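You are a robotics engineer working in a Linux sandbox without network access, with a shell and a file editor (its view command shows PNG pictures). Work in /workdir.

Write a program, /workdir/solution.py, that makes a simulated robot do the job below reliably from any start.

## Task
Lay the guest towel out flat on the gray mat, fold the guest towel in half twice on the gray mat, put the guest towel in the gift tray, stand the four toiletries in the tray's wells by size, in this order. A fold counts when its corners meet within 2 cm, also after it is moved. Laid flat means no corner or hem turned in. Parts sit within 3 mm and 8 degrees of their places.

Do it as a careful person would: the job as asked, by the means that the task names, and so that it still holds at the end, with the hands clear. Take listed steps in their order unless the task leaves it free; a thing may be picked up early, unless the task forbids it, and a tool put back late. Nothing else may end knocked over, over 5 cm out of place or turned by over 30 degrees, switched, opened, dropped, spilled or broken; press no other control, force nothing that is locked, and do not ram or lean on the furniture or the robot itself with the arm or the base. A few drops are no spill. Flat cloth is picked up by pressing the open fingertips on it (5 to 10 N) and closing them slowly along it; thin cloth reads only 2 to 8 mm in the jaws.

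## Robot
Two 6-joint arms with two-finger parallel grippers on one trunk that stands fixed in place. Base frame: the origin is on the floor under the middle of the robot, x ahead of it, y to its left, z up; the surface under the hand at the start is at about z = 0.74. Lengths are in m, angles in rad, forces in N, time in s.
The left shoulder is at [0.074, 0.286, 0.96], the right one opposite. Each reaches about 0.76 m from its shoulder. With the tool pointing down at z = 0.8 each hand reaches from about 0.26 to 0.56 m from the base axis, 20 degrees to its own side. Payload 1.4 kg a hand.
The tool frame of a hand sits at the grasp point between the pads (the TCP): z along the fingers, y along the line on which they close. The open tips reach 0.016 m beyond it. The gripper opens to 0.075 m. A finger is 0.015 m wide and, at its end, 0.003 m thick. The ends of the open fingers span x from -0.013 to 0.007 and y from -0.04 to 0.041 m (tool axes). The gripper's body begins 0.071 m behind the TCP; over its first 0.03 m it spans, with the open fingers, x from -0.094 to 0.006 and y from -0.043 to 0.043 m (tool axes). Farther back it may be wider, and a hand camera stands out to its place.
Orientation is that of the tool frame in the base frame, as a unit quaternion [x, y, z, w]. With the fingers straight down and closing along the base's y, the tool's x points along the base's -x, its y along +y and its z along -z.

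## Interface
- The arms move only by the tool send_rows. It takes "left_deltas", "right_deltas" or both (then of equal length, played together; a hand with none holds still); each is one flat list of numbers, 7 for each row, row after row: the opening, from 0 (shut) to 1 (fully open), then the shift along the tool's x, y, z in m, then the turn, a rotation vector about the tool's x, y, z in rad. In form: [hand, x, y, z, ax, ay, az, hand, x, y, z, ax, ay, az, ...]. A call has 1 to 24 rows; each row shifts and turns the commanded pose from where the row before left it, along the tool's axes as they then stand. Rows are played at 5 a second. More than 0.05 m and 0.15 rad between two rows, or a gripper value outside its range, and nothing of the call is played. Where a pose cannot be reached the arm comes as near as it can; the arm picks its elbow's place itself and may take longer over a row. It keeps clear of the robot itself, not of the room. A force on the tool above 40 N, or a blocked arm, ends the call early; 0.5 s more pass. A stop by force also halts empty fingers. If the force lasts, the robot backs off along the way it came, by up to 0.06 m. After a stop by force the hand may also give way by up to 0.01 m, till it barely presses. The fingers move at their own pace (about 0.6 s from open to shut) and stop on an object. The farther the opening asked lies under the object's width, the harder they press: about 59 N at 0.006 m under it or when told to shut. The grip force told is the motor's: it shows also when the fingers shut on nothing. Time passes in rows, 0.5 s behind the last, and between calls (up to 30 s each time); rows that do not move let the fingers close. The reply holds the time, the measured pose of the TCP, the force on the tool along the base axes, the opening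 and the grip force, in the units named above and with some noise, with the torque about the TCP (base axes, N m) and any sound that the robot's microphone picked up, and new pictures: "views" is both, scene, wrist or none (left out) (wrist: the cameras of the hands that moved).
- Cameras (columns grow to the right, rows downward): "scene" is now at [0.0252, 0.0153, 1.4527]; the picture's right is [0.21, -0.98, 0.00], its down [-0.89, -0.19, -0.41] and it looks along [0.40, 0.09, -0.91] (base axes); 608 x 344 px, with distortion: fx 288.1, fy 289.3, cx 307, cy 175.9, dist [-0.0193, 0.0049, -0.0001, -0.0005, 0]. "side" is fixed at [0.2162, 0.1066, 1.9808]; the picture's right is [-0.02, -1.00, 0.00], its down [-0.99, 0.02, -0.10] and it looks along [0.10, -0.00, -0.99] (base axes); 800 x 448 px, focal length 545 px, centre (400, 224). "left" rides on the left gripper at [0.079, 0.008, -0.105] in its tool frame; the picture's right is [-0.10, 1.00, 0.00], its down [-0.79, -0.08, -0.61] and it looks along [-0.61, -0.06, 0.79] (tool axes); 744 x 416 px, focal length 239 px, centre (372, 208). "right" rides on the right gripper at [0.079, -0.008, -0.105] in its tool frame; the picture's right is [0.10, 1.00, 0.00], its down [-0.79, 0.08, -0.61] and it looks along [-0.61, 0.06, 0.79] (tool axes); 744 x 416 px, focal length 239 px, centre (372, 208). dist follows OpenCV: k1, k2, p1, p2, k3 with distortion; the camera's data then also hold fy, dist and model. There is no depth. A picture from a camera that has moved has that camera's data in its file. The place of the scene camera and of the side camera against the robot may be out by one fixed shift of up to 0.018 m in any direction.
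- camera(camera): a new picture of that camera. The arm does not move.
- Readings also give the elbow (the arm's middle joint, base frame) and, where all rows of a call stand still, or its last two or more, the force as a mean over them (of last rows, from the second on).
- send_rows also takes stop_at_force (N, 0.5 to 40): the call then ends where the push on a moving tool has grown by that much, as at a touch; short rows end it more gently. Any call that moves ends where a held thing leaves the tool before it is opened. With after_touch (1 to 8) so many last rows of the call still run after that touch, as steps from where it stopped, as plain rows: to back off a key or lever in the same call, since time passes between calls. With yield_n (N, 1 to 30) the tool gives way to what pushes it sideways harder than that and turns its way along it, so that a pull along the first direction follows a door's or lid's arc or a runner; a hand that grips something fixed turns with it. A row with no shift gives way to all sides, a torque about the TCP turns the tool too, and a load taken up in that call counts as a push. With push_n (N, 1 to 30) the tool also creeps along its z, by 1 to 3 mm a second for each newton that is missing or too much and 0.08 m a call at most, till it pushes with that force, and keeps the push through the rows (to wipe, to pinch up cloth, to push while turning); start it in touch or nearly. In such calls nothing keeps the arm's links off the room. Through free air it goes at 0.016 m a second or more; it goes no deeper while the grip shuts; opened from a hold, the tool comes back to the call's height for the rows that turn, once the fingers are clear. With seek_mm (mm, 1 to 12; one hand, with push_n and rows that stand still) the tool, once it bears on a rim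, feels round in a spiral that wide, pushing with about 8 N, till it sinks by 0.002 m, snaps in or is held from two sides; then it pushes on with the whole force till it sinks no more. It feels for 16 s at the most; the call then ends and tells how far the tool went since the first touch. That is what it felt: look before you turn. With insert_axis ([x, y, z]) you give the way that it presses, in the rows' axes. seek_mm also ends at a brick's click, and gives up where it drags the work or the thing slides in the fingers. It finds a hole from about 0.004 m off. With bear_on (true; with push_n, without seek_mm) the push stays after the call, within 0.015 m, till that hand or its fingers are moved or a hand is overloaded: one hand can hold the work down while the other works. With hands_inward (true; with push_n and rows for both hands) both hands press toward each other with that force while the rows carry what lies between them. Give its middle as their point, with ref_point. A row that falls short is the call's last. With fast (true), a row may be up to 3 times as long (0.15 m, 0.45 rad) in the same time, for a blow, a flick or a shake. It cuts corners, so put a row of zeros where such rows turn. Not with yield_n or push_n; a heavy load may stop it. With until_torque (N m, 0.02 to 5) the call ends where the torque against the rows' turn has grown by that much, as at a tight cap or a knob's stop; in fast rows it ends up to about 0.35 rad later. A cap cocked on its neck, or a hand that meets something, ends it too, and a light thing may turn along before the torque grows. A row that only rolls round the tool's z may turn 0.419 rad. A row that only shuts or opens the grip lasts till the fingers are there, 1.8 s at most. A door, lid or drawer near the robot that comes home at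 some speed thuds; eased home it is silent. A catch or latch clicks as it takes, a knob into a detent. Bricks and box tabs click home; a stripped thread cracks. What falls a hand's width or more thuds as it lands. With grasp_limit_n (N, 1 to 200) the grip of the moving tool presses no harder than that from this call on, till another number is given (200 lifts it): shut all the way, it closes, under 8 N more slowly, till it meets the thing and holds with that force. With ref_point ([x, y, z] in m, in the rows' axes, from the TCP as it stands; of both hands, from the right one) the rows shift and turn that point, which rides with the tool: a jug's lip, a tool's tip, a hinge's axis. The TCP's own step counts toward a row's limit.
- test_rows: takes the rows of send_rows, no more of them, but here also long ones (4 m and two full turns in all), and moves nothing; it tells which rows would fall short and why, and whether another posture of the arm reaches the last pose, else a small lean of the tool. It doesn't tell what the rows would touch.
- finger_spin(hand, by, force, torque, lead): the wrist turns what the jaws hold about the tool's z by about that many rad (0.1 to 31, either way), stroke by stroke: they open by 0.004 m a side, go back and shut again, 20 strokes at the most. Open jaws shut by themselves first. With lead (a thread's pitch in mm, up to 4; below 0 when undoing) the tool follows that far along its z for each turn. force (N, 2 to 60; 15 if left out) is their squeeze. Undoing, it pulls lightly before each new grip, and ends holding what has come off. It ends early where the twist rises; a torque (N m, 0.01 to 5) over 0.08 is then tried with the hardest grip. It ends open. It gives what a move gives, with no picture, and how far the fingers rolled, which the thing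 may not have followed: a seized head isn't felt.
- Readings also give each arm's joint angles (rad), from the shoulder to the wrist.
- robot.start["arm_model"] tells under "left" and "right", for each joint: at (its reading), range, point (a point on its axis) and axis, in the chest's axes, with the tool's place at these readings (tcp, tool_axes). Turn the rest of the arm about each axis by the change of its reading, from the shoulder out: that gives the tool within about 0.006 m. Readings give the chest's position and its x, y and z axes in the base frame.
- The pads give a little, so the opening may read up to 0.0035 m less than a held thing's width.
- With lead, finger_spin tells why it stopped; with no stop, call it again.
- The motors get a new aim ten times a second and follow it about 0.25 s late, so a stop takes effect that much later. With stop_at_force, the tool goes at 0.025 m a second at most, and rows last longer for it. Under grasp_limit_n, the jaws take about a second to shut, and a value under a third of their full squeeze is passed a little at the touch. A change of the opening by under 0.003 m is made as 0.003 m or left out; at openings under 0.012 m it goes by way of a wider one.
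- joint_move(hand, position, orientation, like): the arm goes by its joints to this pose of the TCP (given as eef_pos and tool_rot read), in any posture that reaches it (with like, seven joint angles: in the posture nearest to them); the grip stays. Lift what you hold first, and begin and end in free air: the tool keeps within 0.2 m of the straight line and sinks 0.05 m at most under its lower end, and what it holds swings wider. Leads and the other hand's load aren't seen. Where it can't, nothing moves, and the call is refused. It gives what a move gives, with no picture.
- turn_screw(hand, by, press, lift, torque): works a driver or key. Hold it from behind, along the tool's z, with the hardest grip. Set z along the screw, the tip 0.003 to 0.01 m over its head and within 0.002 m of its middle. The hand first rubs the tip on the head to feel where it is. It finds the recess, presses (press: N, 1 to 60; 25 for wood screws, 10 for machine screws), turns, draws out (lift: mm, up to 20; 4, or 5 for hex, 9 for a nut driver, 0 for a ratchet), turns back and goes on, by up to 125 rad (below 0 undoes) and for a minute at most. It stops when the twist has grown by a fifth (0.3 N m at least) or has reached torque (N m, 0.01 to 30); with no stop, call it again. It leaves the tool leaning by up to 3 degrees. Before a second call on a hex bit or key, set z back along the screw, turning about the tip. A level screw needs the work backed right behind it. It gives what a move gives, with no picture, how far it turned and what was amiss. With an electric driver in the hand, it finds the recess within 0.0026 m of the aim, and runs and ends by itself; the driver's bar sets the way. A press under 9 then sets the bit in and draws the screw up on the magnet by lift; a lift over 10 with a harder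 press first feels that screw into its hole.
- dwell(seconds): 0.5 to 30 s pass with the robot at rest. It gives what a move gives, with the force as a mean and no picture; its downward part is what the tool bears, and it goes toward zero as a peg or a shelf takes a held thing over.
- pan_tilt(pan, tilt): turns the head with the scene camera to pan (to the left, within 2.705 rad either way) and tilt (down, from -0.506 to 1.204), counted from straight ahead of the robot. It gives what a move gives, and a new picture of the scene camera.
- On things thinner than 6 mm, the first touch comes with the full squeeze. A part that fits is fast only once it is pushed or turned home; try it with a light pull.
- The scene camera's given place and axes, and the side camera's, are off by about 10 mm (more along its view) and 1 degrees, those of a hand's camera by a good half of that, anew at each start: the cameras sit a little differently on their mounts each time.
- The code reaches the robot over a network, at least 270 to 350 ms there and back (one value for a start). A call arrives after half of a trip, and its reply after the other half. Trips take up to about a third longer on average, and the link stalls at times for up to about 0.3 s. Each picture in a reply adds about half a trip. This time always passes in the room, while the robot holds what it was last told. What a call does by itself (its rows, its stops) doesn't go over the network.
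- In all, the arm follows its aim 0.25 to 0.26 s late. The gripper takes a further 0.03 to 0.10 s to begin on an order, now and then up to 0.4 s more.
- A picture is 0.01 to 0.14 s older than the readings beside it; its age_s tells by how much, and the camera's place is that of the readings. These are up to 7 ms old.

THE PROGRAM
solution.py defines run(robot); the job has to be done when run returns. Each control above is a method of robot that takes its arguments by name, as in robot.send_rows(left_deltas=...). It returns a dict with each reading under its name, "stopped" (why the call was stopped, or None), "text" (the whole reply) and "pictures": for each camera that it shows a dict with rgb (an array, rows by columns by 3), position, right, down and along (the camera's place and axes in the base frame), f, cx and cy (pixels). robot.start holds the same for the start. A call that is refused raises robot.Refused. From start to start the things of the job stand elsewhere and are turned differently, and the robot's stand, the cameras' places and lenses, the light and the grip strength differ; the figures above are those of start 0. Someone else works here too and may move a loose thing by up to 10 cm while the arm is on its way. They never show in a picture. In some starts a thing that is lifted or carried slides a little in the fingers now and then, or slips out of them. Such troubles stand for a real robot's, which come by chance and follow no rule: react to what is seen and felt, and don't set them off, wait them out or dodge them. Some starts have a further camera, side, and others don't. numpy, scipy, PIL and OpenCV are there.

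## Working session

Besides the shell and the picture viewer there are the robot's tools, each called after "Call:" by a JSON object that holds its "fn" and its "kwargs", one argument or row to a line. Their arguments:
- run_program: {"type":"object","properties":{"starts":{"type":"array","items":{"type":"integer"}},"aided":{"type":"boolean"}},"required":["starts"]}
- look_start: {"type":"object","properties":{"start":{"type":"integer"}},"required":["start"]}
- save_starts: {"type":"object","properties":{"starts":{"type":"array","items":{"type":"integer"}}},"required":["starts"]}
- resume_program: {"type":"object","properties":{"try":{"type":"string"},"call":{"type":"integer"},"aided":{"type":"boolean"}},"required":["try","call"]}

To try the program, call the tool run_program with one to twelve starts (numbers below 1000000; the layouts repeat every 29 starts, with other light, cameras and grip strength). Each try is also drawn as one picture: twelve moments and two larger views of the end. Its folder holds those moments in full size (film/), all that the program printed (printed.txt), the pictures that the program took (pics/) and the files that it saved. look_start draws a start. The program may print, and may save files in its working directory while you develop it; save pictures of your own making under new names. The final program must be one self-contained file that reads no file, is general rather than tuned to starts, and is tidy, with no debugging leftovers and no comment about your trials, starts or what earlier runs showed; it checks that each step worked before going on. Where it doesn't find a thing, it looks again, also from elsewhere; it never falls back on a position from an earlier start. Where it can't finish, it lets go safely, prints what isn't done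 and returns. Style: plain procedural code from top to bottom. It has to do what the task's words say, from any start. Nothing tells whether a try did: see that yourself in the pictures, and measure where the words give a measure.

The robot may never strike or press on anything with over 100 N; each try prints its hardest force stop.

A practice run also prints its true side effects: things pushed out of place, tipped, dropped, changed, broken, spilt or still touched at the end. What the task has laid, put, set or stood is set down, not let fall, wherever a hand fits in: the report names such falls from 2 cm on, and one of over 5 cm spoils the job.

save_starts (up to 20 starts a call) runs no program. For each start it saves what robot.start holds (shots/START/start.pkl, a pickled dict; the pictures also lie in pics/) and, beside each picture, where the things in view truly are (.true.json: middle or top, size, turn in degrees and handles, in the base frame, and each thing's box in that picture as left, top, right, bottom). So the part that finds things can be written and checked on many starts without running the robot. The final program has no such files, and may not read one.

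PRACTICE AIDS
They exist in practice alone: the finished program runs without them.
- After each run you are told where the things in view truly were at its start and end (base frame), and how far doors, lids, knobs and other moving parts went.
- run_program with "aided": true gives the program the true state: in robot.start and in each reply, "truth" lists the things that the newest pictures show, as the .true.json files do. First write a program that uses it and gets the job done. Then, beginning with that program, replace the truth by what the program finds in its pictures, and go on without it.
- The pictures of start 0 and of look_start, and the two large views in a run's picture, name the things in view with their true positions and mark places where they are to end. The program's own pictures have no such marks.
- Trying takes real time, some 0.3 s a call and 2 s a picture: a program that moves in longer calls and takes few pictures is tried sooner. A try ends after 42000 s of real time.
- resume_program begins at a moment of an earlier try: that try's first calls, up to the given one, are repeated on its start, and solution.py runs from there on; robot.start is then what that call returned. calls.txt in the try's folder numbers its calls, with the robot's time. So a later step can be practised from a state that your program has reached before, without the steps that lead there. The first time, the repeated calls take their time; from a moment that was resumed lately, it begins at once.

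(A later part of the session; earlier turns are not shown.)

```bash
cd /workdir; ls runs | tr '\n' ' ' | head -c 5000; echo; ls tools; cat tools/all1.py | head -50; cat src/x7.py
```

```text
003_start0 004_start0 004_start29 004_start58 005_start0 005_start1 005_start15 005_start25 005_start29 005_start36 005_start38 005_start58 005_start65 005_start67 005_start7 005_start9 006_start0 006_start100 006_start117 006_start151 006_start189 006_start219 006_start257 006_start269 006_start31 006_start312 006_start329 006_start62 007_start0 007_start29 008_start0 008_start100 008_start117 008_start151 008_start189 008_start219 008_start257 008_start269 008_start31 008_start312 008_start329 008_start62 009_start0 010_start0 011_start0 012_start0 013_start0 014_start0 015_start123 015_start166 015_start180 015_start215 015_start235 015_start277 015_start314 015_start338 015_start348 015_start44 015_start60 015_start97 016_start132 016_start163 016_start194 016_start224 016_start256 016_start288 016_start296 016_start3 016_start327 016_start34 016_start68 016_start99 017_start106 017_start11 017_start138 017_start171 017_start198 017_start213 017_start253 017_start284 017_start318 017_start345 017_start43 017_start75 018_start108 018_start121 018_start173 018_start176 018_start22 018_start220 018_start240 018_start273 018_start294 018_start339 018_start53 018_start71 019_start111 019_start118 019_start149 019_start191 019_start209 019_start241 019_start275 019_start309 019_start341 019_start369 019_start41 019_start86 020_start33 020_start42 020_start50 021_start59 021_start88 021_start91 022_start126 022_start13 022_start30 022_start4 022_start47 022_start49 022_start54 022_start57 022_start70 022_start73 022_start79 022_start83 023_start102 023_start112 023_start115 023_start120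 023_start128 023_start129 023_start137 023_start141 023_start146 023_start39 023_start76 023_start78 024_start350 024_start381 024_start412 024_start443 024_start474 024_start507 024_start539 024_start570 024_start602 024_start633 024_start665 024_start695 025_start1035 025_start712 025_start747 025_start760 025_start793 025_start837 025_start841 025_start891 025_start917 025_start943 025_start961 025_start999 026_start1047 026_start1074 026_start1108 026_start1141 026_start1175 026_start1201 026_start1226 026_start1265 026_start1297 026_start1329 026_start1359 026_start1391 027_start1392 027_start1433 027_start1456 027_start1482 027_start1529 027_start1559 027_start1581 027_start1596 027_start1633 027_start1663 027_start1695 027_start1728 
all1.py
build.sh
cc.py
d4.py
env.py
ev.py
f1.py
f2.py
f2old.py
f3.py
fake.py
fake_resume.py
hz.py
injaw.py
kin.py
lay.py
lg.py
lib0.py
looks.py
montage.py
ov.py
pf.py
pinches.py
pk.py
plan.py
pool.py
servo.py
sub.py
summ.py
undef.py
viz.py
wr.py
wt.py
import sys,numpy as np
from ev import events,runs,span
for r in sys.argv[1:]:
  for d in runs(r):
    E=events(d); tags=[e[0] for e in E]
    if 'fold1' not in tags: continue
    c=E[tags.index('fold1')][1]; y=np.argsort(c[:,1]); R=y[:2][np.argsort(c[y[:2],2])]; L=y[2:][np.argsort(c[y[2:],2])]
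    al=c[L[0],:2]-c[R[0],:2]; al/=np.linalg.norm(al); M=np.array([[al[1],-al[0]],al]).T
    s='%s %5s '%(r,d.split('start')[-1])+'ABCD'[L[0]]+'ABCD'[L[1]]+' '+' '.join('%s(%+.1f %+.1f %.1f)'%(h,*((c[u]-c[lo])[:2]@M),c[u,2]-c[lo,2]) for h,(lo,u) in (('L',L),('R',R)))
    if 'fold2' in tags:
        k=tags.index('fold2'); j=max(i for i in range(k) if tags[i].startswith(('fold1','mend1'))); 
        if tags[j]!='fold1': c=E[j][1]; s+=' mended '+' '.join('%s(%+.1f %+.1f)'%(h,*((c[u]-c[lo])[:2]@M)) for h,(lo,u) in (('L',L),('R',R)))
        c=E[k][1]; o=[L[0],L[1],R[1],R[0]]; s+=' | '+' '.join('(%+.1f %+.1f)'%tuple((c[i]-c[o[0]])[:2]@M) for i in o[1:])+' %.1f'%span(c)
    print(s)

DEV_VIEWS,DEV_SCENE,DEV_BOTH='wrist','scene','both'
def run(robot):
    global V
    n=startno(); robot=Spy(robot); begin(robot); v=n//29%12
    middle=v%3>0
    V=dict(wide=0.045,depth1=(0.043,0.05)[v%2],glide=0.0 if middle else 0.012,from2=(0.05,0.06,0.045)[v%3],from3=0.05,depth2=0.052,high2=0.06,cant=0.6,short2=0.0,
           carry=[('clamp','nip'),('nip','clamp'),('crease','clamp'),('nip','crease')][v%4]); log(V)
    ok=survey(); log('survey',ok,state.get('mat'),state.get('caltray'),true_thing('gift tray'))
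    truth_solids()
    state['place']=work_place(); log('place',state['place'])
    flat=False; spreads=0; swings=0
    for attempt in range(7):
        park(HANDS); rim,shown=towel_outline(); tw(f'look{attempt}')
        uneven=unevenness(rim,shown,np.array([SHORT,LONG])); log('uneven',uneven); opened=true_thing('guest towel')['lies_open']
        if uneven.max()<1 or (opened>0.985 and spreads>1): flat=True; break
        if state['reply']['time_s']>190: break
        grips=long_hem(rim,shown,1.2 if attempt==1 else 0.5) if attempt and spreads<3 else None
        if grips:
            if not(all(take(h,g,rim) for h,g in grips.items()) and spread(grips)): log('MISS'); let_go()
            spreads+=1
        else:
            grip=free_corner(rim,shown); spreads=0; swings+=1
            if not(grip and take('left',grip,rim) and swing(grip,rim.mean(0),swings==1)): log('MISS'); let_go()
    if not flat: return
    log('FLAT'); state['fine']=True
    if not first_fold(rim): return log('MISS')
    park(HANDS); rim,shown=towel_outline(0.749); c=tw('fold1'); log('uneven',unevenness(rim,shown,np.array([SHORT/2,LONG])),corners_of(rim))
    if state['reply']['time_s']>270: return
    if not (middle_fold if middle else second_fold)(rim): return log('MISS')
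    park(HANDS); rim,shown=towel_outline(0.757); c=tw('fold2'); log('uneven',unevenness(rim,shown,np.array([SHORT/2,LONG/2])),corners_of(rim))
    for k,how in enumerate(V['carry']):
        last=k==1 or state['reply']['time_s']>235
        if state['reply']['time_s']>275 or np.ptp(c[:,:2],axis=0).max()>0.06 and 'fake' not in os.getcwd(): return
        if not move_to_tray(rim,how,last): return log('MISS')
        park(HANDS); rim,shown=towel_outline(0.757); c=tw('moved'); log('tray',in_frame(state['T'],state['tray']))
        if last: return
```

```bash
cd /workdir; cat tools/ev.py tools/pk.py tools/f2.py tools/fake.py | head -190
```

```text
# per-start event table: fold 1 (top - bottom per side), then the 4-corner stack after each step
import sys,re,glob,os,numpy as np
np.set_printoptions(precision=1,suppress=True,linewidth=200)
def events(d):
    out=[]; n=0
    for l in open(d+'/log.txt'):
        if l.startswith('  #'): n=int(l.split()[0][1:]); continue
        m=re.match(r'\[(\d+)\] ([\w ]+?) TOWEL (\[\[.*\]\]) open ([\d.]+) top ([\d.]+)',l)
        if m: out.append((m.group(2),np.array(eval(m.group(3)))*100,n,int(m.group(1)),float(m.group(5))))
        elif ' FLAT' in l or ' MISS' in l or '] op ' in l or '] far ' in l: out.append((l.split(' ',1)[1].strip(),None,n,0,0))
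    return out
def runs(k): return sorted(glob.glob(f'/workdir/runs/{k}_start*'),key=lambda s:int(s.split('start')[-1]))
def span(c,k=2): return np.linalg.norm((c[:,None]-c)[...,:k],axis=-1).max()
if __name__=='__main__':
  for d in runs(sys.argv[1]):
    E=events(d); tags=[e[0] for e in E]
    if 'fold1' not in tags: continue
    c=E[tags.index('fold1')][1]; y=np.argsort(c[:,1]); R=y[:2][np.argsort(c[y[:2],2])]; L=y[2:][np.argsort(c[y[2:],2])]
    print(d.split('start')[-1],open(d+'/log.txt').readline()[4:90].strip())
    if sys.argv[2]=='1':
        F=E[tags.index('FLAT'):tags.index('fold1')+1]; hov=[e[1] for e in F if e[0]=='hover'][-1]
        for h,(lo,u) in (('right',R),('left',L)):
            ws=[e[0].split()[-3:] for e in F if e[0].startswith('far '+h)]
            print('  ',h[0],'W/F',' '.join('%s/%.1f'%(w[0] if w[0]=='None' else '%.1f'%(float(w[0])*100),float(w[2])*100) for w in ws),'drag(%+.1f %+.1f)'%tuple([e[1] for e in F if e[0]=='pinned'][0][lo,:2]-hov[lo,:2]),' '.join('%s(%+.1f %+.1f %.1f)'%(e[0][:4],*(e[1][u]-e[1][lo])) for e in F if e[0] in('opened','lifted','patted')))
    else:
        order=[L[0],L[1],R[1],R[0]]; op=''
        for t,c,n,ts,top in E[tags.index('fold1')+1:]:
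            if c is None: op=t; continue
            if t.split()[0] not in sys.argv[2].split(','): continue
            r=c[order]-[*c[:,:2].mean(0),74.13]
            print('   %-12s'%t,' '.join('(%+.1f %+.1f %.1f)'%(q[1],q[0],q[2]) for q in r),'span %.1f at %.1f %.1f top %.1f #%d'%(span(c),*c[:,:2].mean(0),top*100-74.13,n))
# pictures taken just before given tags: pk.py RUN tag1,tag2 [max]
import sys,re
def pics(run,tags):
    out=[]; last=[]
    for l in open(f'/workdir/runs/{run}/log.txt'):
        if l.startswith('  #'):
            f=re.findall(r"'(\d+_\w+\.png)'",l); n=int(l.split()[0][1:])
            if f: last=f
        m=re.match(r'\[(\d+)\] ([\w ]+?) TOWEL',l)
        if m and m.group(2) in tags: out.append((m.group(2),n,[f'/workdir/runs/{run}/pics/'+x for x in last]))
    return out
import sys,numpy as np
from ev import events,runs,span
for d in runs(sys.argv[1]):
    E=events(d); tags=[e[0] for e in E]
    if 'fold2' not in tags: continue
    k1,k2=tags.index('fold1'),tags.index('fold2')
    c=E[k1][1]; y=np.argsort(c[:,1]); R=y[:2][np.argsort(c[y[:2],2])]; L=y[2:][np.argsort(c[y[2:],2])]
    o=[L[0],L[1],R[1],R[0]]; print(d.split('start')[-1],'R',(c[R[1]]-c[R[0]]).round(1))
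    ev=[e for e in E[k1+1:k2+1] if e[0] in('hover','opened','fold2')]
    for t,c,n,ts,top in [ev[0]]+ev[-3:]:
        print('   %-7s'%t,' '.join('(%+.1f %+.1f %.1f)'%(q[1],q[0],q[2]) for q in c[o]-[*c[o[0],:2],74.13]),'gap %.1f'%(c[o[2],1]-c[o[3],1]),'top %.1f #%d'%(top*100-74.13,n))
# offline smoke test: flat-shaded pictures, perfect arms, towel follows a script
import sys,pickle,numpy as np,os,json,importlib.util,cv2,copy,time
sys.path.insert(0,'/workdir/tools')
import viz
from scipy.spatial.transform import Rotation as Rot
class Fake:
    class Refused(Exception): pass
    def __init__(s,n,mod):
        s.start=pickle.load(open(f'/workdir/shots/{n%29}/start.pkl','rb')); s.m=mod; s.T=viz.truth(n)
        s.start['truth']=list(s.T.values()); s.r=dict(s.start); s.k=0; s.mount={}; s.releases=0; s.held=False; s.shut=False
        for h in('left','right'):
            p,R=s.pose(s.start,h); q=s.start['pictures'][h]; s.mount[h]=R.T@(np.array(q['position'])-p),R.T@np.column_stack([q['right'],q['down'],q['along']])
        s.head=dict(s.start['pictures']['scene']); s.mat=np.array(s.T['gray mat_top']['top'][:2])
    def pose(s,r,h): return np.array(r[h+'_eef_pos']),Rot.from_quat(r[h+'_tool_rot']).as_matrix()
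    def towel(s):
        k=s.releases-1; m=s.m; f=lambda P:m.from_frame(np.array(P),m.state['place'])
        if k<0:
            e=pickle.load(open('/workdir/tmp/rims.pkl','rb'))[0]; o=s.mat-[0.371,0.19]; return e[4][:,:2]+o,e[2][::3]+o
        if k==0: P=f([[0.06,0.15],[0.06,-0.18],[0.3,-0.06],[0.31,0.15]]); return P[[3,0,1,2]],P
        if k==1 and s.held and s.r['left_eef_pos'][2]>0.79 and s.r['right_eef_pos'][2]>0.79 and s.r['left_grip_width']<0.01 and s.r['right_grip_width']<0.01: P=f([[0.02,0.188],[0.02,-0.188],[0.155,-0.188],[0.155,0.188]])
        elif k==1: P=f([[0,0.188],[0,-0.188],[0.258,-0.188],[0.258,0.188]])
        elif k==2: P=f([[0.02,0.188],[0.02,-0.188],[0.15,-0.188],[0.15,0.188]])
        elif m.state.get('expect') is not None: P=m.from_frame(np.array([[.098,.068],[-.098,.068],[-.098,-.068],[.098,-.068]]),m.state['expect'])
        else: P=f([[0.025,0.188],[0.025,0.005],[0.155,0.005],[0.155,0.188]])
        return P,P
    def render(s,name,r):
        q=dict(s.head if name=='scene' else s.start['pictures'][name])
        if name!='scene':
            p,R=s.pose(r,name); cp,cR=s.mount[name]; A=R@cR; q.update(position=p+R@cp,right=A[:,0],down=A[:,1],along=A[:,2])
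        q={k:(np.array(v) if isinstance(v,list) else v) for k,v in q.items()}
        if q.get('dist') is None: q.pop('dist',None)
        im=np.zeros_like(q['rgb']); im[:]=(200,155,105)
        def poly(P,col):
            P=np.concatenate([np.linspace(a,b,20) for a,b in zip(P,np.roll(P,-1,0))]); uv=viz.proj(q,P)-0.5; uv=np.clip(uv[np.isfinite(uv).all(1)],-9000,9000)
            if len(uv)>2: cv2.fillPoly(im,[np.round(uv*16).astype(np.int32)],col,cv2.LINE_AA,4)
        poly(viz.rect(s.mat,[0.4,0.9],0,0.7413)[::30],(150,150,150))
        b=s.T['black prep board']; poly(viz.rect(b['centre'],b['size'],b['yaw'],0.75)[::30],(70,70,72))
        b=s.T['gift tray']; poly(viz.rect(b['centre'],b['size'],b['yaw'],0.774)[::30],(105,80,70))
        P=s.towel()[1]; poly(np.c_[P,np.full(len(P),0.745 if s.releases<4 else s.m.ground(P.mean(0))+0.015)],(160,135,200))
        if name!='scene':
            for side in(1,-1):
                uv=viz.proj(q,p+s.m.finger_points(r[name+'_grip_width']+0.002,side)@R.T)-0.5; cv2.fillConvexPoly(im,cv2.convexHull(np.round(uv).astype(np.int32)),(35,35,35))
        q['rgb']=im; return q
    def done(s,r,cams):
        r['pictures']={c:s.render(c,r) for c in cams}; t=copy.deepcopy(s.start['truth'])
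        for x in t:
            if x['name']=='guest towel': x['own_corners']=np.c_[s.towel()[0],np.full(4,0.743)].tolist(); x['lies_open']=1.0 if s.releases==2 else 0.4
        r['truth']=t; s.r=r; return r
    def pan_tilt(s,pan,tilt):
        a=np.array([np.cos(pan)*np.cos(tilt),np.sin(pan)*np.cos(tilt),-np.sin(tilt)]); r=np.array([np.sin(pan),-np.cos(pan),0])
        s.head.update(along=a,right=r,down=np.cross(a,r)); return s.done(dict(s.r),['scene'])
    def camera(s,camera): return s.done(dict(s.r),[camera])
    def send_rows(s,**k):
        r=dict(s.r); lim=3 if k.get('fast') else 1; s.k+=1; hs=[h for h in('left','right') if h+'_deltas' in k]; r['stopped']=None; r['text']=''
        for h in hs:
            p,R=s.pose(r,h)
            rows=np.array(k[h+'_deltas']).reshape(-1,7); assert 1<=len(rows)<=24
            bad=9;room=9
            for row in rows:
                assert np.linalg.norm(row[1:4])<=0.05*lim+1e-9 and np.linalg.norm(row[4:])<=0.15*lim+1e-9
                p=p+R@row[1:4];R=R@Rot.from_rotvec(row[4:]).as_matrix()
                bad=min(bad,s.m.reach_margin(h,p,R)); room=min(room,s.m.clearance(p+s.m.hand_points(h,row[0]*0.075)@R.T).min())
            if bad<0 or room<0: print('  call',s.k,h,'margin',round(float(bad),3),'room',round(float(room),3),p.round(3),s.m.joint_angles(h,p,R)[0].round(1))
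            if 'push_n' in k: p=p+R[:,2]*(0.7445-p[2]-0.016*R[2,2])/R[2,2]; s.held=True
            r[h+'_eef_pos']=p.tolist();r[h+'_tool_rot']=Rot.from_matrix(R).as_quat().tolist();r[h+'_grip_width']=max(0.005,row[0]*0.075)
        if s.held and 'push_n' not in k and row[0]>0.1 and all(r[h+'_grip_width']>0.01 for h in('left','right')) and s.shut: s.held=False; s.releases+=1
        s.shut=any(r[h+'_grip_width']<0.01 for h in('left','right'))
        r['time_s']+=len(rows)*0.2+0.9
        return s.done(r,{'wrist':hs,'scene':['scene'],'both':hs+['scene']}.get(k.get('views'),[]))
for n in map(int,sys.argv[1:]):
    d=f'/workdir/tmp/fake_start{n}'; os.system(f'rm -rf {d}; mkdir -p {d}/pics'); os.chdir(d); t0=time.time()
    sp=importlib.util.spec_from_file_location('sol','/workdir/solution.py');m=importlib.util.module_from_spec(sp);sp.loader.exec_module(m)
    f=Fake(n,m); m.run(f); print(n,'ok sim',round(f.r['time_s']),'calls',f.k,'real',round(time.time()-t0)); sys.stdout.flush(); os.system('grep -E "${PAT:-MISS}" log.txt | grep -v TOWEL | grep -v "^  #" | head -20')
```

```bash
cd /workdir/tools; for r in 019 024 025; do echo == $r; python3 ev.py $r fold1,fold2,moved,hung,after,nipped,over4,laid 2>&1 | cut -c1-170; done | head -120; cat ../src/x4.py | head -70
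```

```text
== 019
86 {'wide': 0.045, 'depth1': 0.043, 'glide': 0.0, 'from2': 0.045, 'from3': 0.05, 'depth2'
   fold2        (+1.2 -0.2 0.7) (-0.7 +1.6 1.3) (-1.1 -1.2 0.2) (+0.6 -0.1 0.2) span 2.9 at 40.4 48.7 top 3.8 #104
   moved        (+2.0 -2.6 1.4) (-0.4 +0.5 1.3) (-1.6 +0.9 0.2) (+0.2 +1.3 0.4) span 5.0 at 40.2 49.0 top 3.5 #122
   moved        (+1.9 -1.9 2.4) (+1.1 +0.5 5.9) (-3.8 +0.7 1.7) (+0.7 +0.6 3.5) span 6.3 at 54.7 9.8 top 6.5 #141
111 {'wide': 0.045, 'depth1': 0.05, 'glide': 0.012, 'from2': 0.05, 'from3': 0.05, 'depth2'
   fold2        (-1.6 +1.8 0.2) (-0.1 +0.9 1.0) (+1.9 -0.5 1.0) (-0.3 -2.0 1.7) span 4.2 at 40.3 65.8 top 3.5 #129
   moved        (+1.4 +1.8 1.7) (+0.7 +0.2 1.8) (-0.9 -1.5 1.7) (-1.3 -0.4 4.3) span 4.0 at 35.8 14.5 top 5.8 #147
118 {'wide': 0.045, 'depth1': 0.043, 'glide': 0.0, 'from2': 0.06, 'from3': 0.05, 'depth2':
   fold2        (+1.3 -1.6 0.3) (+1.6 -0.9 1.3) (-2.3 +2.0 0.2) (-0.5 +0.6 0.5) span 5.1 at 39.2 40.6 top 3.4 #111
   moved        (+1.2 +3.0 3.5) (+0.2 -3.7 4.5) (-0.5 -1.4 1.7) (-0.8 +2.0 3.5) span 6.8 at 55.7 -8.2 top 7.5 #141
149 {'wide': 0.045, 'depth1': 0.05, 'glide': 0.0, 'from2': 0.045, 'from3': 0.05, 'depth2':
   fold2        (+2.0 -0.3 0.7) (-0.4 -0.3 3.0) (-2.5 +1.8 0.2) (+0.9 -1.1 0.3) span 5.0 at 39.6 43.5 top 4.0 #112
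   moved        (+0.5 -0.4 1.7) (+2.0 -0.1 5.2) (-0.2 +1.2 2.1) (-2.5 -0.7 1.7) span 4.5 at 44.3 5.3 top 6.8 #132
191 {'wide': 0.045, 'depth1': 0.043, 'glide': 0.012, 'from2': 0.05, 'from3': 0.05, 'depth2
   fold2        (-0.8 +0.9 0.2) (+0.1 +0.8 0.6) (+0.9 +0.4 1.6) (-0.3 -2.1 3.5) span 3.0 at 46.5 47.7 top 4.4 #98
   moved        (-0.7 +1.4 0.3) (+0.2 +0.1 0.8) (+1.2 -0.2 1.6) (-0.7 -1.2 2.7) span 2.6 at 44.7 49.4 top 4.6 #117
   moved        (-0.7 -0.5 2.8) (-0.1 +1.2 4.3) (-0.1 +0.9 5.3) (+1.0 -1.5 5.7) span 2.9 at 60.9 -7.8 top 6.4 #137
209 {'wide': 0.045, 'depth1': 0.05, 'glide': 0.0, 'from2': 0.06, 'from3': 0.05, 'depth2':
   fold2        (+1.7 -0.7 0.7) (+1.5 -0.3 1.9) (-4.1 +1.8 0.2) (+0.8 -0.8 0.2) span 6.3 at 46.7 35.9 top 3.2 #108
   moved        (-0.1 +0.5 3.5) (+0.3 +0.2 4.7) (+0.9 -0.6 1.7) (-1.0 -0.1 3.0) span 2.0 at 59.7 -7.3 top 6.7 #128
275 {'wide': 0.045, 'depth1': 0.05, 'glide': 0.012, 'from2': 0.05, 'from3': 0.05, 'depth2'
   fold2        (-0.1 +1.4 0.3) (+0.3 -0.5 0.9) (+1.0 -0.9 1.4) (-1.2 +0.1 2.3) span 2.5 at 42.6 57.0 top 4.2 #112
   moved        (-1.3 +0.9 0.4) (+0.9 -0.8 0.7) (+1.1 -0.8 1.2) (-0.9 +0.7 1.8) span 2.9 at 44.0 57.8 top 4.0 #130
   moved        (+1.7 -1.8 1.7) (+0.8 +0.9 1.7) (-0.2 +0.9 2.0) (-2.4 +0.0 4.5) span 4.5 at 55.3 -1.1 top 5.5 #150
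309 {'wide': 0.045, 'depth1': 0.043, 'glide': 0.0, 'from2': 0.06, 'from3': 0.05, 'depth2':
   fold2        (-0.2 -0.2 0.8) (+0.1 -1.6 1.8) (-2.2 +2.8 0.2) (+2.4 -1.0 0.2) span 5.9 at 42.0 41.9 top 4.0 #112
   moved        (-0.4 -0.8 1.2) (-1.1 -0.2 2.1) (-0.9 +4.3 0.3) (+2.4 -3.2 0.2) span 8.2 at 38.5 43.6 top 3.8 #131
341 {'wide': 0.045, 'depth1': 0.05, 'glide': 0.0, 'from2': 0.045, 'from3': 0.05, 'depth2':
   fold2        (+1.0 -0.7 0.7) (+1.6 -0.6 1.5) (-2.5 +1.9 0.2) (+0.0 -0.7 0.3) span 4.8 at 41.7 36.1 top 3.4 #127
   moved        (-0.8 -0.7 1.7) (-0.3 -1.7 1.7) (+1.9 +1.6 2.6) (-0.7 +0.8 1.7) span 4.0 at 47.6 1.5 top 5.6 #147
369 {'wide': 0.045, 'depth1': 0.043, 'glide': 0.012, 'from2': 0.05, 'from3': 0.05, 'depth2
   fold2        (+1.8 +3.5 0.2) (+1.9 -5.6 2.0) (-0.6 -2.0 1.9) (-3.1 +4.0 1.0) span 10.8 at 42.0 61.1 top 4.6 #137
== 024
350 {'glide': {'right': 0, 'left': 0}, 'from2': 0.04, 'depth2': 0.035, 'ops': ('v', 'b5',
   fold2        (+0.1 +0.3 0.3) (+0.0 -0.1 0.9) (+0.9 -0.3 1.5) (-1.2 +0.0 2.0) span 2.1 at 45.4 58.5 top 4.0 #121
   after v      (+0.0 +0.3 0.2) (-0.1 -0.2 0.8) (+0.9 -0.3 1.1) (-0.9 +0.2 2.1) span 1.9 at 45.3 58.4 top 4.0 #130
   nipped       (+0.1 +0.6 0.2) (+0.0 -0.2 0.9) (+0.9 -0.2 1.2) (-1.1 -0.2 2.4) span 2.0 at 43.6 57.8 top 4.2 #136
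   after b5     (-0.1 +1.1 0.2) (-0.1 -0.3 0.9) (+1.0 -0.8 1.1) (-0.7 +0.2 2.2) span 2.2 at 45.9 58.4 top 4.8 #146
381 {'glide': {'right': 0.012, 'left': 0.012}, 'from2': 0.04, 'depth2': 0.035, 'ops': ('fl
   fold2        (+0.7 -0.0 0.2) (+1.2 -1.8 1.1) (-0.2 +1.2 0.4) (-1.6 +0.7 1.8) span 3.8 at 45.6 58.1 top 3.6 #123
   after flat   (+0.6 -0.3 0.2) (+1.3 -1.6 0.8) (-0.2 +1.2 0.4) (-1.6 +0.8 1.7) span 3.8 at 46.2 53.9 top 3.5 #132
   nipped       (+0.8 +0.4 0.3) (+1.2 -1.3 0.8) (-0.4 +0.8 0.7) (-1.5 +0.2 1.4) span 3.1 at 45.4 52.8 top 5.0 #138
   after b9     (-1.2 +0.0 0.2) (+1.2 -1.8 0.5) (+0.6 +0.8 0.2) (-0.7 +0.9 1.2) span 3.3 at 44.1 53.3 top 4.8 #149
412 {'glide': {'right': 0.022, 'left': 0.008}, 'from2': 0.04, 'depth2': 0.035, 'ops': ('sc
474 {'glide': {'right': 0.012, 'left': 0.012}, 'from2': 0.06, 'depth2': 0.035, 'ops': ('v'
507 {'glide': {'right': 0.022, 'left': 0.008}, 'from2': 0.06, 'depth2': 0.035, 'ops': ('fl
   fold2        (+0.4 +0.5 0.2) (+1.1 -0.3 1.0) (+0.6 -0.5 1.5) (-2.1 +0.5 2.7) span 3.3 at 42.8 58.2 top 4.4 #123
   after flat   (+0.3 +0.3 0.2) (+0.8 -0.5 0.9) (+0.5 -0.6 1.5) (-1.6 +0.7 2.2) span 2.7 at 42.6 53.2 top 4.3 #132
   nipped       (+0.6 +0.2 0.2) (+1.1 -0.4 0.9) (+0.7 -0.3 1.4) (-2.2 +0.4 1.8) span 3.4 at 41.7 52.5 top 4.5 #137
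   after b9     (+0.7 -0.3 0.2) (+0.9 -0.4 0.9) (+0.3 -0.2 1.3) (-1.9 +1.0 2.1) span 3.1 at 43.0 53.2 top 4.2 #148
570 {'glide': {'right': 0.012, 'left': 0.012}, 'from2': 0.04, 'depth2': 0.026, 'ops': ('b5
   fold2        (+0.6 +0.0 0.2) (+0.8 -1.3 0.8) (+0.4 +0.0 1.4) (-1.8 +1.2 2.5) span 3.6 at 48.1 55.9 top 3.8 #123
   nipped       (+0.7 +0.0 0.2) (+0.8 -1.0 0.8) (+0.2 +0.6 1.2) (-1.6 +0.4 2.1) span 2.8 at 47.3 55.0 top 4.4 #129
   after b5     (-1.1 -0.6 0.2) (+0.9 -1.0 1.1) (+1.1 +0.2 1.1) (-0.8 +1.4 1.0) span 2.9 at 46.2 55.4 top 5.1 #140
   after v      (-0.6 -1.0 0.2) (+0.6 -0.9 0.9) (+0.9 +0.1 0.7) (-0.9 +1.7 1.0) span 3.0 at 43.7 53.5 top 5.1 #149
602 {'glide': {'right': 0.022, 'left': 0.008}, 'from2': 0.04, 'depth2': 0.026, 'ops': ('v'
   fold2        (+0.7 +0.4 0.3) (+1.0 -2.1 0.8) (+0.3 -0.5 1.2) (-2.1 +2.0 0.5) span 5.1 at 45.5 48.8 top 3.9 #122
   after v      (+0.5 +0.2 0.5) (+1.1 -2.0 0.9) (+0.5 -0.4 1.0) (-2.0 +2.3 0.7) span 5.4 at 45.1 48.6 top 3.7 #131
   nipped       (+0.5 +0.3 0.2) (+0.8 -1.4 0.8) (+0.2 -0.2 0.8) (-1.4 +1.4 1.6) span 3.6 at 43.3 48.0 top 4.8 #137
   after b5     (+0.5 -4.1 0.2) (+0.0 -0.7 0.2) (+0.9 +0.7 0.3) (-1.5 +4.0 0.5) span 8.3 at 42.4 49.1 top 4.8 #148
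633 {'glide': {'right': 0, 'left': 0}, 'from2': 0.06, 'depth2': 0.026, 'ops': ('flat', 'b9
   fold2        (+1.2 -0.2 0.2) (+1.2 -1.2 1.1) (-0.4 +0.4 1.2) (-2.0 +1.0 1.6) span 4.0 at 48.8 62.6 top 4.1 #121
   after flat   (+1.2 -0.4 0.2) (+1.2 -1.3 1.2) (-0.3 +0.5 1.2) (-2.1 +1.1 1.5) span 4.1 at 47.5 59.0 top 4.0 #129
   nipped       (+1.3 +0.1 0.2) (+1.5 -1.1 1.1) (-0.2 +0.3 0.5) (-2.5 +0.6 1.4) span 4.4 at 46.9 58.1 top 4.9 #135
   after b9     (+0.6 -0.3 1.1) (+1.4 -1.5 2.5) (-0.1 +0.6 1.8) (-1.9 +1.3 0.9) span 4.3 at 47.5 58.3 top 4.3 #146
665 {'glide': {'right': 0.012, 'left': 0.012}, 'from2': 0.06, 'depth2': 0.026, 'ops': ('sc
   fold2        (+0.2 +0.1 0.2) (+1.0 -1.2 0.8) (+0.4 +0.1 1.1) (-1.8 +1.1 1.1) span 3.6 at 48.8 58.2 top 4.0 #122
   after scoop  (+0.1 -0.3 0.2) (+1.0 -1.4 0.7) (+0.7 +0.2 1.0) (-1.9 +1.4 1.1) span 4.0 at 49.5 58.4 top 3.8 #131
   nipped       (+0.5 -0.2 0.2) (+0.8 -1.2 1.2) (+0.7 +0.3 1.0) (-2.1 +1.1 1.4) span 3.7 at 48.5 57.9 top 4.6 #137
   after b7     (+0.6 -0.2 0.2) (+0.9 -1.5 0.7) (+0.7 +0.2 0.9) (-2.3 +1.5 1.5) span 4.3 at 50.1 58.4 top 4.0 #147
695 {'glide': {'right': 0.022, 'left': 0.008}, 'from2': 0.06, 'depth2': 0.026, 'ops': ('b5
   fold2        (+1.3 -0.5 0.2) (+1.1 -0.4 0.8) (-0.0 +0.2 1.1) (-2.2 +0.7 1.9) span 3.7 at 51.6 66.3 top 4.3 #120
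   nipped       (+1.1 -0.1 0.2) (+1.0 +0.0 0.8) (-0.2 +0.4 1.0) (-1.9 -0.3 1.5) span 3.0 at 49.6 66.7 top 4.5 #134
   after b5     (-0.1 -0.7 0.2) (+1.5 -0.7 0.6) (+0.4 +0.3 1.1) (-1.9 +1.0 1.9) span 3.8 at 51.4 65.9 top 4.0 #154
== 025
747 {'glide': 0.006, 'from2': 0.04, 'depth2': 0.035, 'depth3': 0.055, 'drag': 0.03}
   fold2        (+0.4 -0.4 0.2) (+0.4 +0.1 0.8) (+1.1 -0.1 1.5) (-1.8 +0.4 3.1) span 2.9 at 42.6 49.7 top 4.3 #133
   nipped       (+0.3 -0.4 0.2) (+0.4 +0.1 0.8) (+1.1 -0.1 1.5) (-1.9 +0.4 3.1) span 3.0 at 42.6 49.4 top 4.5 #141
   over4        (+3.4 -2.0 1.7) (-0.4 -0.3 5.4) (-1.3 +0.7 8.0) (-1.6 +1.5 12.7) span 6.1 at 62.5 -13.1 top 22.4 #144
   after tray   (+2.5 +1.5 1.7) (+1.2 +1.6 2.2) (-1.4 +0.5 2.1) (-2.2 -3.5 3.6) span 6.9 at 58.0 -11.8 top 6.8 #153
   after all    (+2.5 +1.5 1.7) (+1.2 +1.6 2.2) (-1.4 +0.5 2.1) (-2.2 -3.5 3.6) span 6.9 at 58.0 -11.8 top 6.8 #188
841 {'glide': 0.015, 'from2': 0.03, 'depth2': 0.035, 'depth3': 0.055, 'drag': 0.03}
   fold2        (+0.5 +0.0 0.3) (+0.8 -1.5 1.0) (+0.5 +0.1 0.9) (-1.9 +1.3 1.1) span 3.9 at 46.5 49.1 top 3.6 #120
   nipped       (+0.6 +0.0 0.2) (+0.9 -1.5 0.8) (+0.8 +0.0 0.9) (-2.4 +1.5 0.9) span 4.5 at 46.6 48.6 top 4.3 #128
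   over4        (+1.0 -2.7 4.5) (+0.1 +1.0 6.2) (+0.2 +0.8 7.5) (-1.3 +1.0 11.7) span 4.3 at 52.0 -16.2 top 23.0 #131
   after tray   (-0.2 +0.7 3.4) (+1.0 +1.1 3.2) (+0.6 +0.4 3.5) (-1.4 -2.4 4.0) span 4.2 at 45.8 -15.9 top 5.1 #140
   after all    (-0.2 +0.7 3.4) (+1.0 +1.1 3.2) (+0.6 +0.4 3.5) (-1.4 -2.4 4.0) span 4.2 at 45.8 -15.9 top 5.1 #174
999 {'glide': 0.006, 'from2': 0.03, 'depth2': 0.035, 'depth3': 0.045, 'drag': 0.01}
   fold2        (+0.3 +0.0 0.2) (+0.1 +0.1 1.0) (+0.8 -0.5 1.8) (-1.1 +0.3 2.6) span 2.1 at 42.8 52.0 top 4.0 #113
   nipped       (+0.3 +0.0 0.2) (+0.1 +0.1 1.0) (+0.7 -0.5 1.7) (-1.2 +0.4 2.6) span 2.1 at 43.1 51.1 top 3.9 #121
   over4        (+1.4 -1.9 1.7) (+1.1 -0.9 3.9) (-0.4 +1.2 6.1) (-2.0 +1.7 10.2) span 5.0 at 51.1 -10.2 top 22.6 #124
   after tray   (+0.5 +0.7 1.8) (+0.8 +0.5 2.4) (+0.0 +0.7 3.1) (-1.5 -1.9 3.7) span 3.3 at 47.9 -8.9 top 5.3 #133
   after all    (+0.5 +0.7 1.8) (+0.8 +0.5 2.4) (+0.0 +0.7 3.1) (-1.5 -1.9 3.7) span 3.3 at 47.9 -8.9 top 5.3 #175
1035 {'glide': 0.015, 'from2': 0.03, 'depth2': 0.035, 'depth3': 0.045, 'drag': 0.03}
   fold2        (-0.9 +0.2 0.2) (-0.1 -0.1 0.6) (+0.4 +1.0 1.3) (+0.6 -1.0 2.4) span 2.0 at 49.1 53.8 top 4.0 #147
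   nipped       (-0.9 +0.1 0.2) (-0.0 -0.1 0.6) (+0.4 +1.0 1.3) (+0.6 -1.0 2.3) span 2.0 at 49.0 53.7 top 4.2 #155
   over4        (+2.0 -3.8 2.1) (+0.2 -1.2 3.6) (-1.6 +2.3 3.7) (-0.5 +2.8 5.3) span 7.1 at 62.0 -8.7 top 20.2 #158
   after tray   (+0.8 -0.7 1.7) (+0.2 +0.9 1.7) (-0.8 +0.5 2.7) (-0.1 -0.6 3.7) span 2.0 at 55.4 -8.4 top 6.4 #167
   after all    (+0.8 -0.8 1.7) (+0.2 +0.8 1.7) (-0.8 +0.5 2.7) (-0.1 -0.5 3.7) span 2.0 at 55.5 -8.4 top 6.4 #193

def grip_axes(yaw,cant,tilt):
    return turn(at(ray(yaw),0.0)*cant)@tool_axes(yaw)@turn([0.0,-tilt,0.0])
def best_tilt(hand,poses):
    best=-np.inf,0.0
    for tilt in sorted(np.arange(-0.9,0.91,0.05),key=abs):
        fit=0.0
        for tip,yaw,cant,jaw in poses:
            R=grip_axes(yaw,cant,tilt); p=tip-R[:,2]*TIP; pts=hand_points(hand,jaw)
            fit=min(fit,reach_margin(hand,p,R)/0.15-1,(clearance(p+pts@R.T)-np.minimum(0.008,(TIP-pts[:,2])*0.1)).min()/0.008)
        if fit>best[0]+0.02: best=fit,tilt
    log('tilt',best); return best[1]
def clamp(hand,edge_at,inward,yaw,tilt,h,depth=0.032,jaw=0.04,c1=0.45,push=3.0):
    def pose(j,up=0.0):
        c=min(np.arcsin(min(h/j,1)),c1)
        return at(edge_at+inward*(depth-j*np.cos(c)/2),MAT_TOP+h/2+0.007*abs(np.sin(tilt))+up),grip_axes(yaw,c*np.sign(inward@left_of(ray(yaw))),tilt)
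    tip,R=pose(jaw,0.05); travel({hand:(tip,R)},JAW,'wrist')
    tip,R=pose(jaw,0.012); move({hand:[tip_step(tip,R,jaw,3)]}); settle({hand:tip_step(tip,R)[:2]},0.002,1)
    move({hand:[step(rows=8)]},push_n=push,views='wrist')
    base=aimed_tip(hand)-pose(jaw)[0]; log('down',base); base[2]-=0.002
    path=[tip_step(pose(j)[0]+base,pose(j)[1],j) for j in np.arange(jaw,0.0125,-0.004)]
    move({hand:path},views='wrist'); log('closing',fingertip(hand)-pose(grip_width(hand))[0],yaw_and_lean(measured(hand)[1]))
    tip,R=pose(0.008)
    move({hand:[tip_step(tip+base+UP*0.0003*k,R,0.0) for k in range(4)]},views='wrist'); log('closed',fingertip(hand)-tip,yaw_and_lean(measured(hand)[1]))
def release(hand,away,jaw=0.02):
    R=state['aim'][hand][1]; a=aimed_tip(hand)
    move({hand:[tip_step(a+at(away*0.005,0),R,jaw),tip_step(a+at(away*0.01,0.002),R,rows=2),tip_step(a+at(away*0.035,0.015),R,rows=3),tip_step(a+at(away*0.04,0.06),R,rows=2)]},views='wrist')
def nip(hand,spot,yaw,tilt,jaw,push,z=0.748):
    R=grip_axes(yaw,0,tilt); travel({hand:(at(spot,z+0.06),R)},JAW,'wrist')
    tip=at(spot,z+0.018); move({hand:[tip_step(tip,R,jaw,3)]}); settle({hand:tip_step(tip,R)[:2]},0.002,2)
    move({hand:[step(rows=9)]},push_n=push,views='wrist'); log('down',fingertip(hand)-at(spot,MAT_TOP),yaw_and_lean(measured(hand)[1]))
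    move({hand:[step(jaw=0.0,rows=6)]},push_n=push,views='wrist'); log('closed',fingertip(hand)-at(spot,MAT_TOP),yaw_and_lean(measured(hand)[1]))
def lay(hand,end,d,L,floor,yaw,tilt,extra=0.045,c=0.5):
    sg=np.sign(-d@left_of(ray(yaw)))
    def pose(s,z,l): return air_step(hand,at(end+d*(s-L-extra),floor+z),*yaw_and_lean(grip_axes(yaw,sg*l,tilt)))
    move({hand:[pose(-0.01,L+0.035,0.15),step(rows=3)]},speed=0.04,views='both'); tw('hung')
    move({hand:[pose(0.03,L,0.25),pose(0.085,L-0.045,0.3)]},speed=0.02,views='both'); tw('touched')
    move({hand:[pose(L+extra-0.02,0.028,c),pose(L+extra,0.02,c)]},speed=0.025,views='both'); tw('laid')
def run(robot):
    robot=Spy(robot); begin(robot); job=next_job(); restore(job['run']); log(job); print(job)
    look('scene'); c=tw('start'); hand='left'; fake='fake' in os.getcwd()
    w=unit(c[0,:2]-c[3,:2]); u=-left_of(w); yaw=heading(u)
    by=(c[3]-c[2])[:2]; e=c[2,:2]-u*0.018
    tilt=best_tilt(hand,[(at(e,0.747),yaw,0.2,0.008),(at(e+by,0.78),yaw,0.55,0.02)])
    clamp(hand,e,w,yaw,tilt,0.002,0.026,0.036,0.2)
    a=fingertip(hand); R=state['aim'][hand][1]
    move({hand:[tip_step(a+UP*0.025,R,rows=2)]},views='wrist'); c1=tw('up'); b=at(e+w*0.024+(c1[3]-c[2])[:2],0.755)
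    move({hand:[tip_step(b+UP*0.015,R,rows=3),tip_step(b,grip_axes(yaw,0.55,tilt),rows=2)]},views='wrist'); tw('there')
    release(hand,-w*0.6); c=tw('adjusted')
    mid=c[:,:2].mean(0)-u*0.058; end=mid-w*0.1-u*0.03
    tilt=best_tilt(hand,[(at(mid,0.945),yaw,0,0.008),(at(end+w*0.21,0.94),yaw,0.15,0.008)])
    nip(hand,mid,yaw,tilt,0.06,8.0); a=fingertip(hand)[:2]
    move({hand:[tip_step(at(a,0.83),grip_axes(yaw,0,tilt))]},speed=0.025,views='both'); tw('half')
    move({hand:[tip_step(at(a,0.945),grip_axes(yaw,0,tilt))]},speed=0.03,views='both'); c=tw('lifted')
    if c[:,2].max()>0.85: return
    lay(hand,end,-w,0.162,MAT_TOP,yaw,tilt)
    release(hand,-w*0.5,0.045); c=tw('fold2')
    move({hand:[air_step(hand,at(end+w*0.03-u*0.0,0.87),-1.2,jaw=JAW),step(rows=2)]},speed=0.08,views='both'); c=tw('fold2b'); log(true_thing('guest towel'))
    if fake: c=np.array([at(end+w*0.16+u*0.06,0.75)]*4)
    m=end+w*((c[:,:2].mean(0)-end)@w-0.185)
    t=state['solids']['tray'][0]; centre=from_frame([-0.036,0],t); v=left_of(ray(t[2])); v=-v*np.sign(v@(centre-arm_base(hand)))
    y2=heading(v)+np.pi/2
    tilt=best_tilt(hand,[(at(m+w*0.04,0.75),yaw,0.45,0.008),(at(centre-v*0.11,0.93),y2,0.4,0.008),(at(centre+v*0.07,0.78),y2,0.5,0.04)])
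    clamp(hand,m,w,yaw,tilt,0.011,0.05,0.068,0.4)
    a=fingertip(hand)[:2]
    move({hand:[air_step(hand,at(a+w*s,z),*yaw_and_lean(grip_axes(yaw,l,tilt))) for s,z,l in((0.005,0.79,0.4),(0.04,0.85,0.3),(0.1,0.91,0.15),(0.12,0.95,0))]},speed=0.03,views='both'); c=tw('lifted')
    lay(hand,centre+v*0.065,v,0.14,FLOOR,y2,tilt,0.035)
    release(hand,v*0.5,0.045); tw('in')
    move({hand:[air_step(hand,at(centre+v*0.06-ray(y2)*0.04,0.88),-1.5,jaw=JAW),step(rows=2)]},speed=0.08,views='both'); c=tw('end'); print(c)
```

```bash
cd /workdir/tools; python3 all1.py 019 024 025 026 027 | cut -c1-200
```

```text
019    86 DC L(-0.1 -1.0 0.6) R(-1.2 -0.0 1.1) | (+1.8 -2.0) (-1.1 -2.2) (+0.1 -0.6) 2.9
019   111 DC L(-0.9 +1.5 1.0) R(+2.0 +1.9 1.4) | (-0.9 +1.5) (-2.3 +3.5) (-3.8 +1.3) 4.2
019   118 AB L(-0.2 -0.6 1.5) R(+0.3 +0.1 0.7) | (+0.7 +0.2) (+3.2 -3.9) (+2.0 -2.0) 5.1
019   149 AB L(-0.3 -0.5 1.7) R(+0.1 +0.4 1.7) | (-0.1 -2.4) (+1.9 -4.6) (-0.8 -1.1) 5.0
019   191 AB L(-0.4 +0.8 0.5) R(+2.5 +1.8 0.1) | (-0.2 +0.9) (-0.6 +1.7) (-3.0 +0.3) 3.0
019   209 AB L(+0.5 -0.3 1.2) R(-1.0 -1.3 1.6) | (+0.4 -0.2) (+2.8 -5.7) (-0.1 -0.9) 6.3
019   275 AB L(-2.5 +0.4 1.5) R(-0.9 -0.3 1.4) | (-1.9 +0.3) (-2.3 +1.0) (-1.3 -1.1) 2.5
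019   309 AB L(-3.4 -0.2 3.2) R(+1.0 +0.4 0.6) | (-1.5 +0.3) (+2.9 -1.9) (-0.9 +2.6) 5.9
019   341 AB L(-0.3 -0.1 1.2) R(+0.6 -0.1 2.1) | (+0.1 +0.6) (+2.8 -3.3) (+0.1 -0.9) 4.8
019   369 AB L(-8.5 +0.5 1.6) R(-6.3 +0.4 1.3) | (-9.1 -0.2) (-5.4 -2.6) (+0.7 -4.9) 10.8
024   350 AB L(-0.6 -0.1 1.1) R(+0.1 +0.1 1.0) | (-0.4 -0.1) (-0.6 +0.8) (-0.2 -1.3) 2.1
024   381 AB L(-2.1 +0.4 1.2) R(-0.4 +0.7 0.9) | (-1.8 +0.4) (+1.3 -0.8) (+0.9 -2.2) 3.8
024   412 AB L(-1.4 +0.3 1.0) R(-0.4 +0.9 1.0)
024   474 DC L(-0.7 +0.5 0.7) R(-0.6 +0.6 0.6)
024   507 AB L(-0.9 +0.5 0.9) R(-0.3 +0.8 0.6) | (-0.8 +0.7) (-1.0 +0.2) (-0.1 -2.5) 3.3
024   570 AB L(-1.5 +0.6 1.0) R(-0.6 +0.6 0.6) | (-1.3 +0.2) (+0.0 -0.2) (+1.2 -2.4) 3.6
024   602 AB L(-2.6 -0.3 1.1) R(-1.8 +1.0 0.6) | (-2.5 +0.2) (-0.9 -0.4) (+1.7 -2.8) 5.1
024   633 AB L(-0.9 -0.4 1.0) R(+0.0 +0.4 0.6) | (-1.0 -0.1) (+0.8 -1.4) (+1.7 -2.9) 4.0
024   665 AB L(-1.8 +0.3 1.2) R(-0.3 +0.4 0.6) | (-1.4 +0.6) (-0.0 +0.2) (+1.3 -1.9) 3.6
024   695 DC L(+0.4 -0.2 0.6) R(-0.9 +0.8 1.1) | (+0.1 -0.2) (+1.0 -1.1) (+2.0 -3.1) 3.7
025   747 AB L(+0.5 +0.0 0.8) R(+0.7 +0.6 0.6) | (+0.5 +0.0) (+0.3 +0.7) (+0.8 -2.2) 2.9
025   841 AB L(-1.8 -0.1 1.4) R(-0.6 +0.5 0.7) | (-1.5 +0.1) (+0.1 +0.0) (+1.5 -2.3) 3.9
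025   999 AB L(+0.1 -0.3 0.7) R(+0.1 -0.0 0.6) | (+0.1 -0.2) (-0.4 +0.6) (+0.1 -1.4) 2.1
025  1035 CD L(-0.5 +0.8 0.4) R(+1.8 +1.1 0.6) | (-0.4 +0.8) (+0.6 +1.4) (-1.4 +1.3) 2.0
026  1047 AB L(-0.9 +0.9 1.1) R(+0.7 +1.3 0.5)
026  1108 AB L(-1.3 +0.4 1.0) R(+0.9 +1.4 0.8)
026  1175 AB L(-0.9 +1.1 0.4) R(+1.6 +1.0 0.2) mended L(-0.9 +1.1) R(+1.6 +1.0) | (-0.9 +0.7) (+0.2 +0.5) (+0.6 -1.8) 2.9
026  1201 DC L(-2.8 +0.5 0.3) R(-1.3 +1.5 1.0)
026  1226 AB L(-1.6 +0.6 0.5) R(+0.9 +0.8 0.4)
026  1265 AB L(-1.0 -0.4 1.8) R(+0.7 +1.2 1.0) mended L(-1.0 +0.7) R(+0.7 +1.2) | (-1.0 +0.2) (-0.3 +0.2) (+0.9 -2.0) 2.8
026  1329 CD L(-0.7 +1.3 0.3) R(+1.7 +1.7 0.6) | (-1.0 +1.1) (+0.6 +1.7) (-1.3 +0.7) 2.1
026  1359 AB L(-0.6 +0.6 0.8) R(+0.7 +0.5 0.7) | (-0.5 +0.3) (+0.2 +0.5) (+0.6 -2.0) 2.5
026  1391 AB L(-1.4 +0.8 0.8) R(+0.2 +1.3 1.2) mended L(-0.9 +1.1) R(+0.7 +1.1) | (-1.0 +1.1) (+0.4 +0.7) (+0.5 -1.8) 3.3
027  1392 AB L(+0.5 -1.2 0.7) R(-1.0 -0.9 0.1) | (+0.5 -1.2) (-1.5 +1.8) (+0.4 -2.8) 5.0
027  1433 AB L(+0.8 -0.8 1.4) R(-0.0 -0.2 0.7) | (+1.1 -0.4) (-0.7 +2.5) (+0.3 -0.8) 3.4
027  1482 AB L(+0.4 -0.6 1.2) R(+0.0 +0.1 0.9) | (+0.3 -0.2) (-1.0 +1.0) (-0.7 -1.2) 2.2
027  1529 AB L(+0.3 +0.0 0.5) R(+0.3 +0.5 0.9) | (+0.3 -0.2) (+0.6 +0.0) (+1.1 -2.7) 2.9
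027  1559 AB L(-0.1 -0.3 1.5) R(-0.0 -0.3 0.6) | (+0.2 -0.4) (-0.6 +0.3) (+0.7 -3.1) 3.6
027  1581 AB L(-1.1 -0.4 1.1) R(-1.6 -0.7 1.1) | (-0.7 -0.7) (-3.2 +1.9) (-0.8 -1.6) 4.3
027  1596 AB L(+0.9 -0.8 1.4) R(+1.1 -0.3 0.9) | (+1.1 -0.5) (-0.6 +3.2) (-0.1 -0.2) 4.1
027  1633 AB L(-0.6 -0.4 1.2) R(-1.3 -0.0 1.1) | (-0.6 -0.4) (-2.4 +0.8) (-0.7 -1.3) 2.8
027  1663 AB L(+0.8 -0.7 1.3) R(-0.5 -0.5 0.6) | (+0.9 -0.7) (-0.1 +1.9) (+0.6 -2.1) 4.1
027  1695 AB L(+0.1 -0.5 1.4) R(+0.2 +0.2 0.6) | (+0.3 -0.4) (-0.6 +3.0) (-2.2 -0.8) 4.1
027  1728 AB L(-0.2 -0.8 0.7) R(-0.6 -0.4 0.5) | (-0.1 -0.8) (-1.5 +2.9) (-0.4 -2.0) 5.1
```

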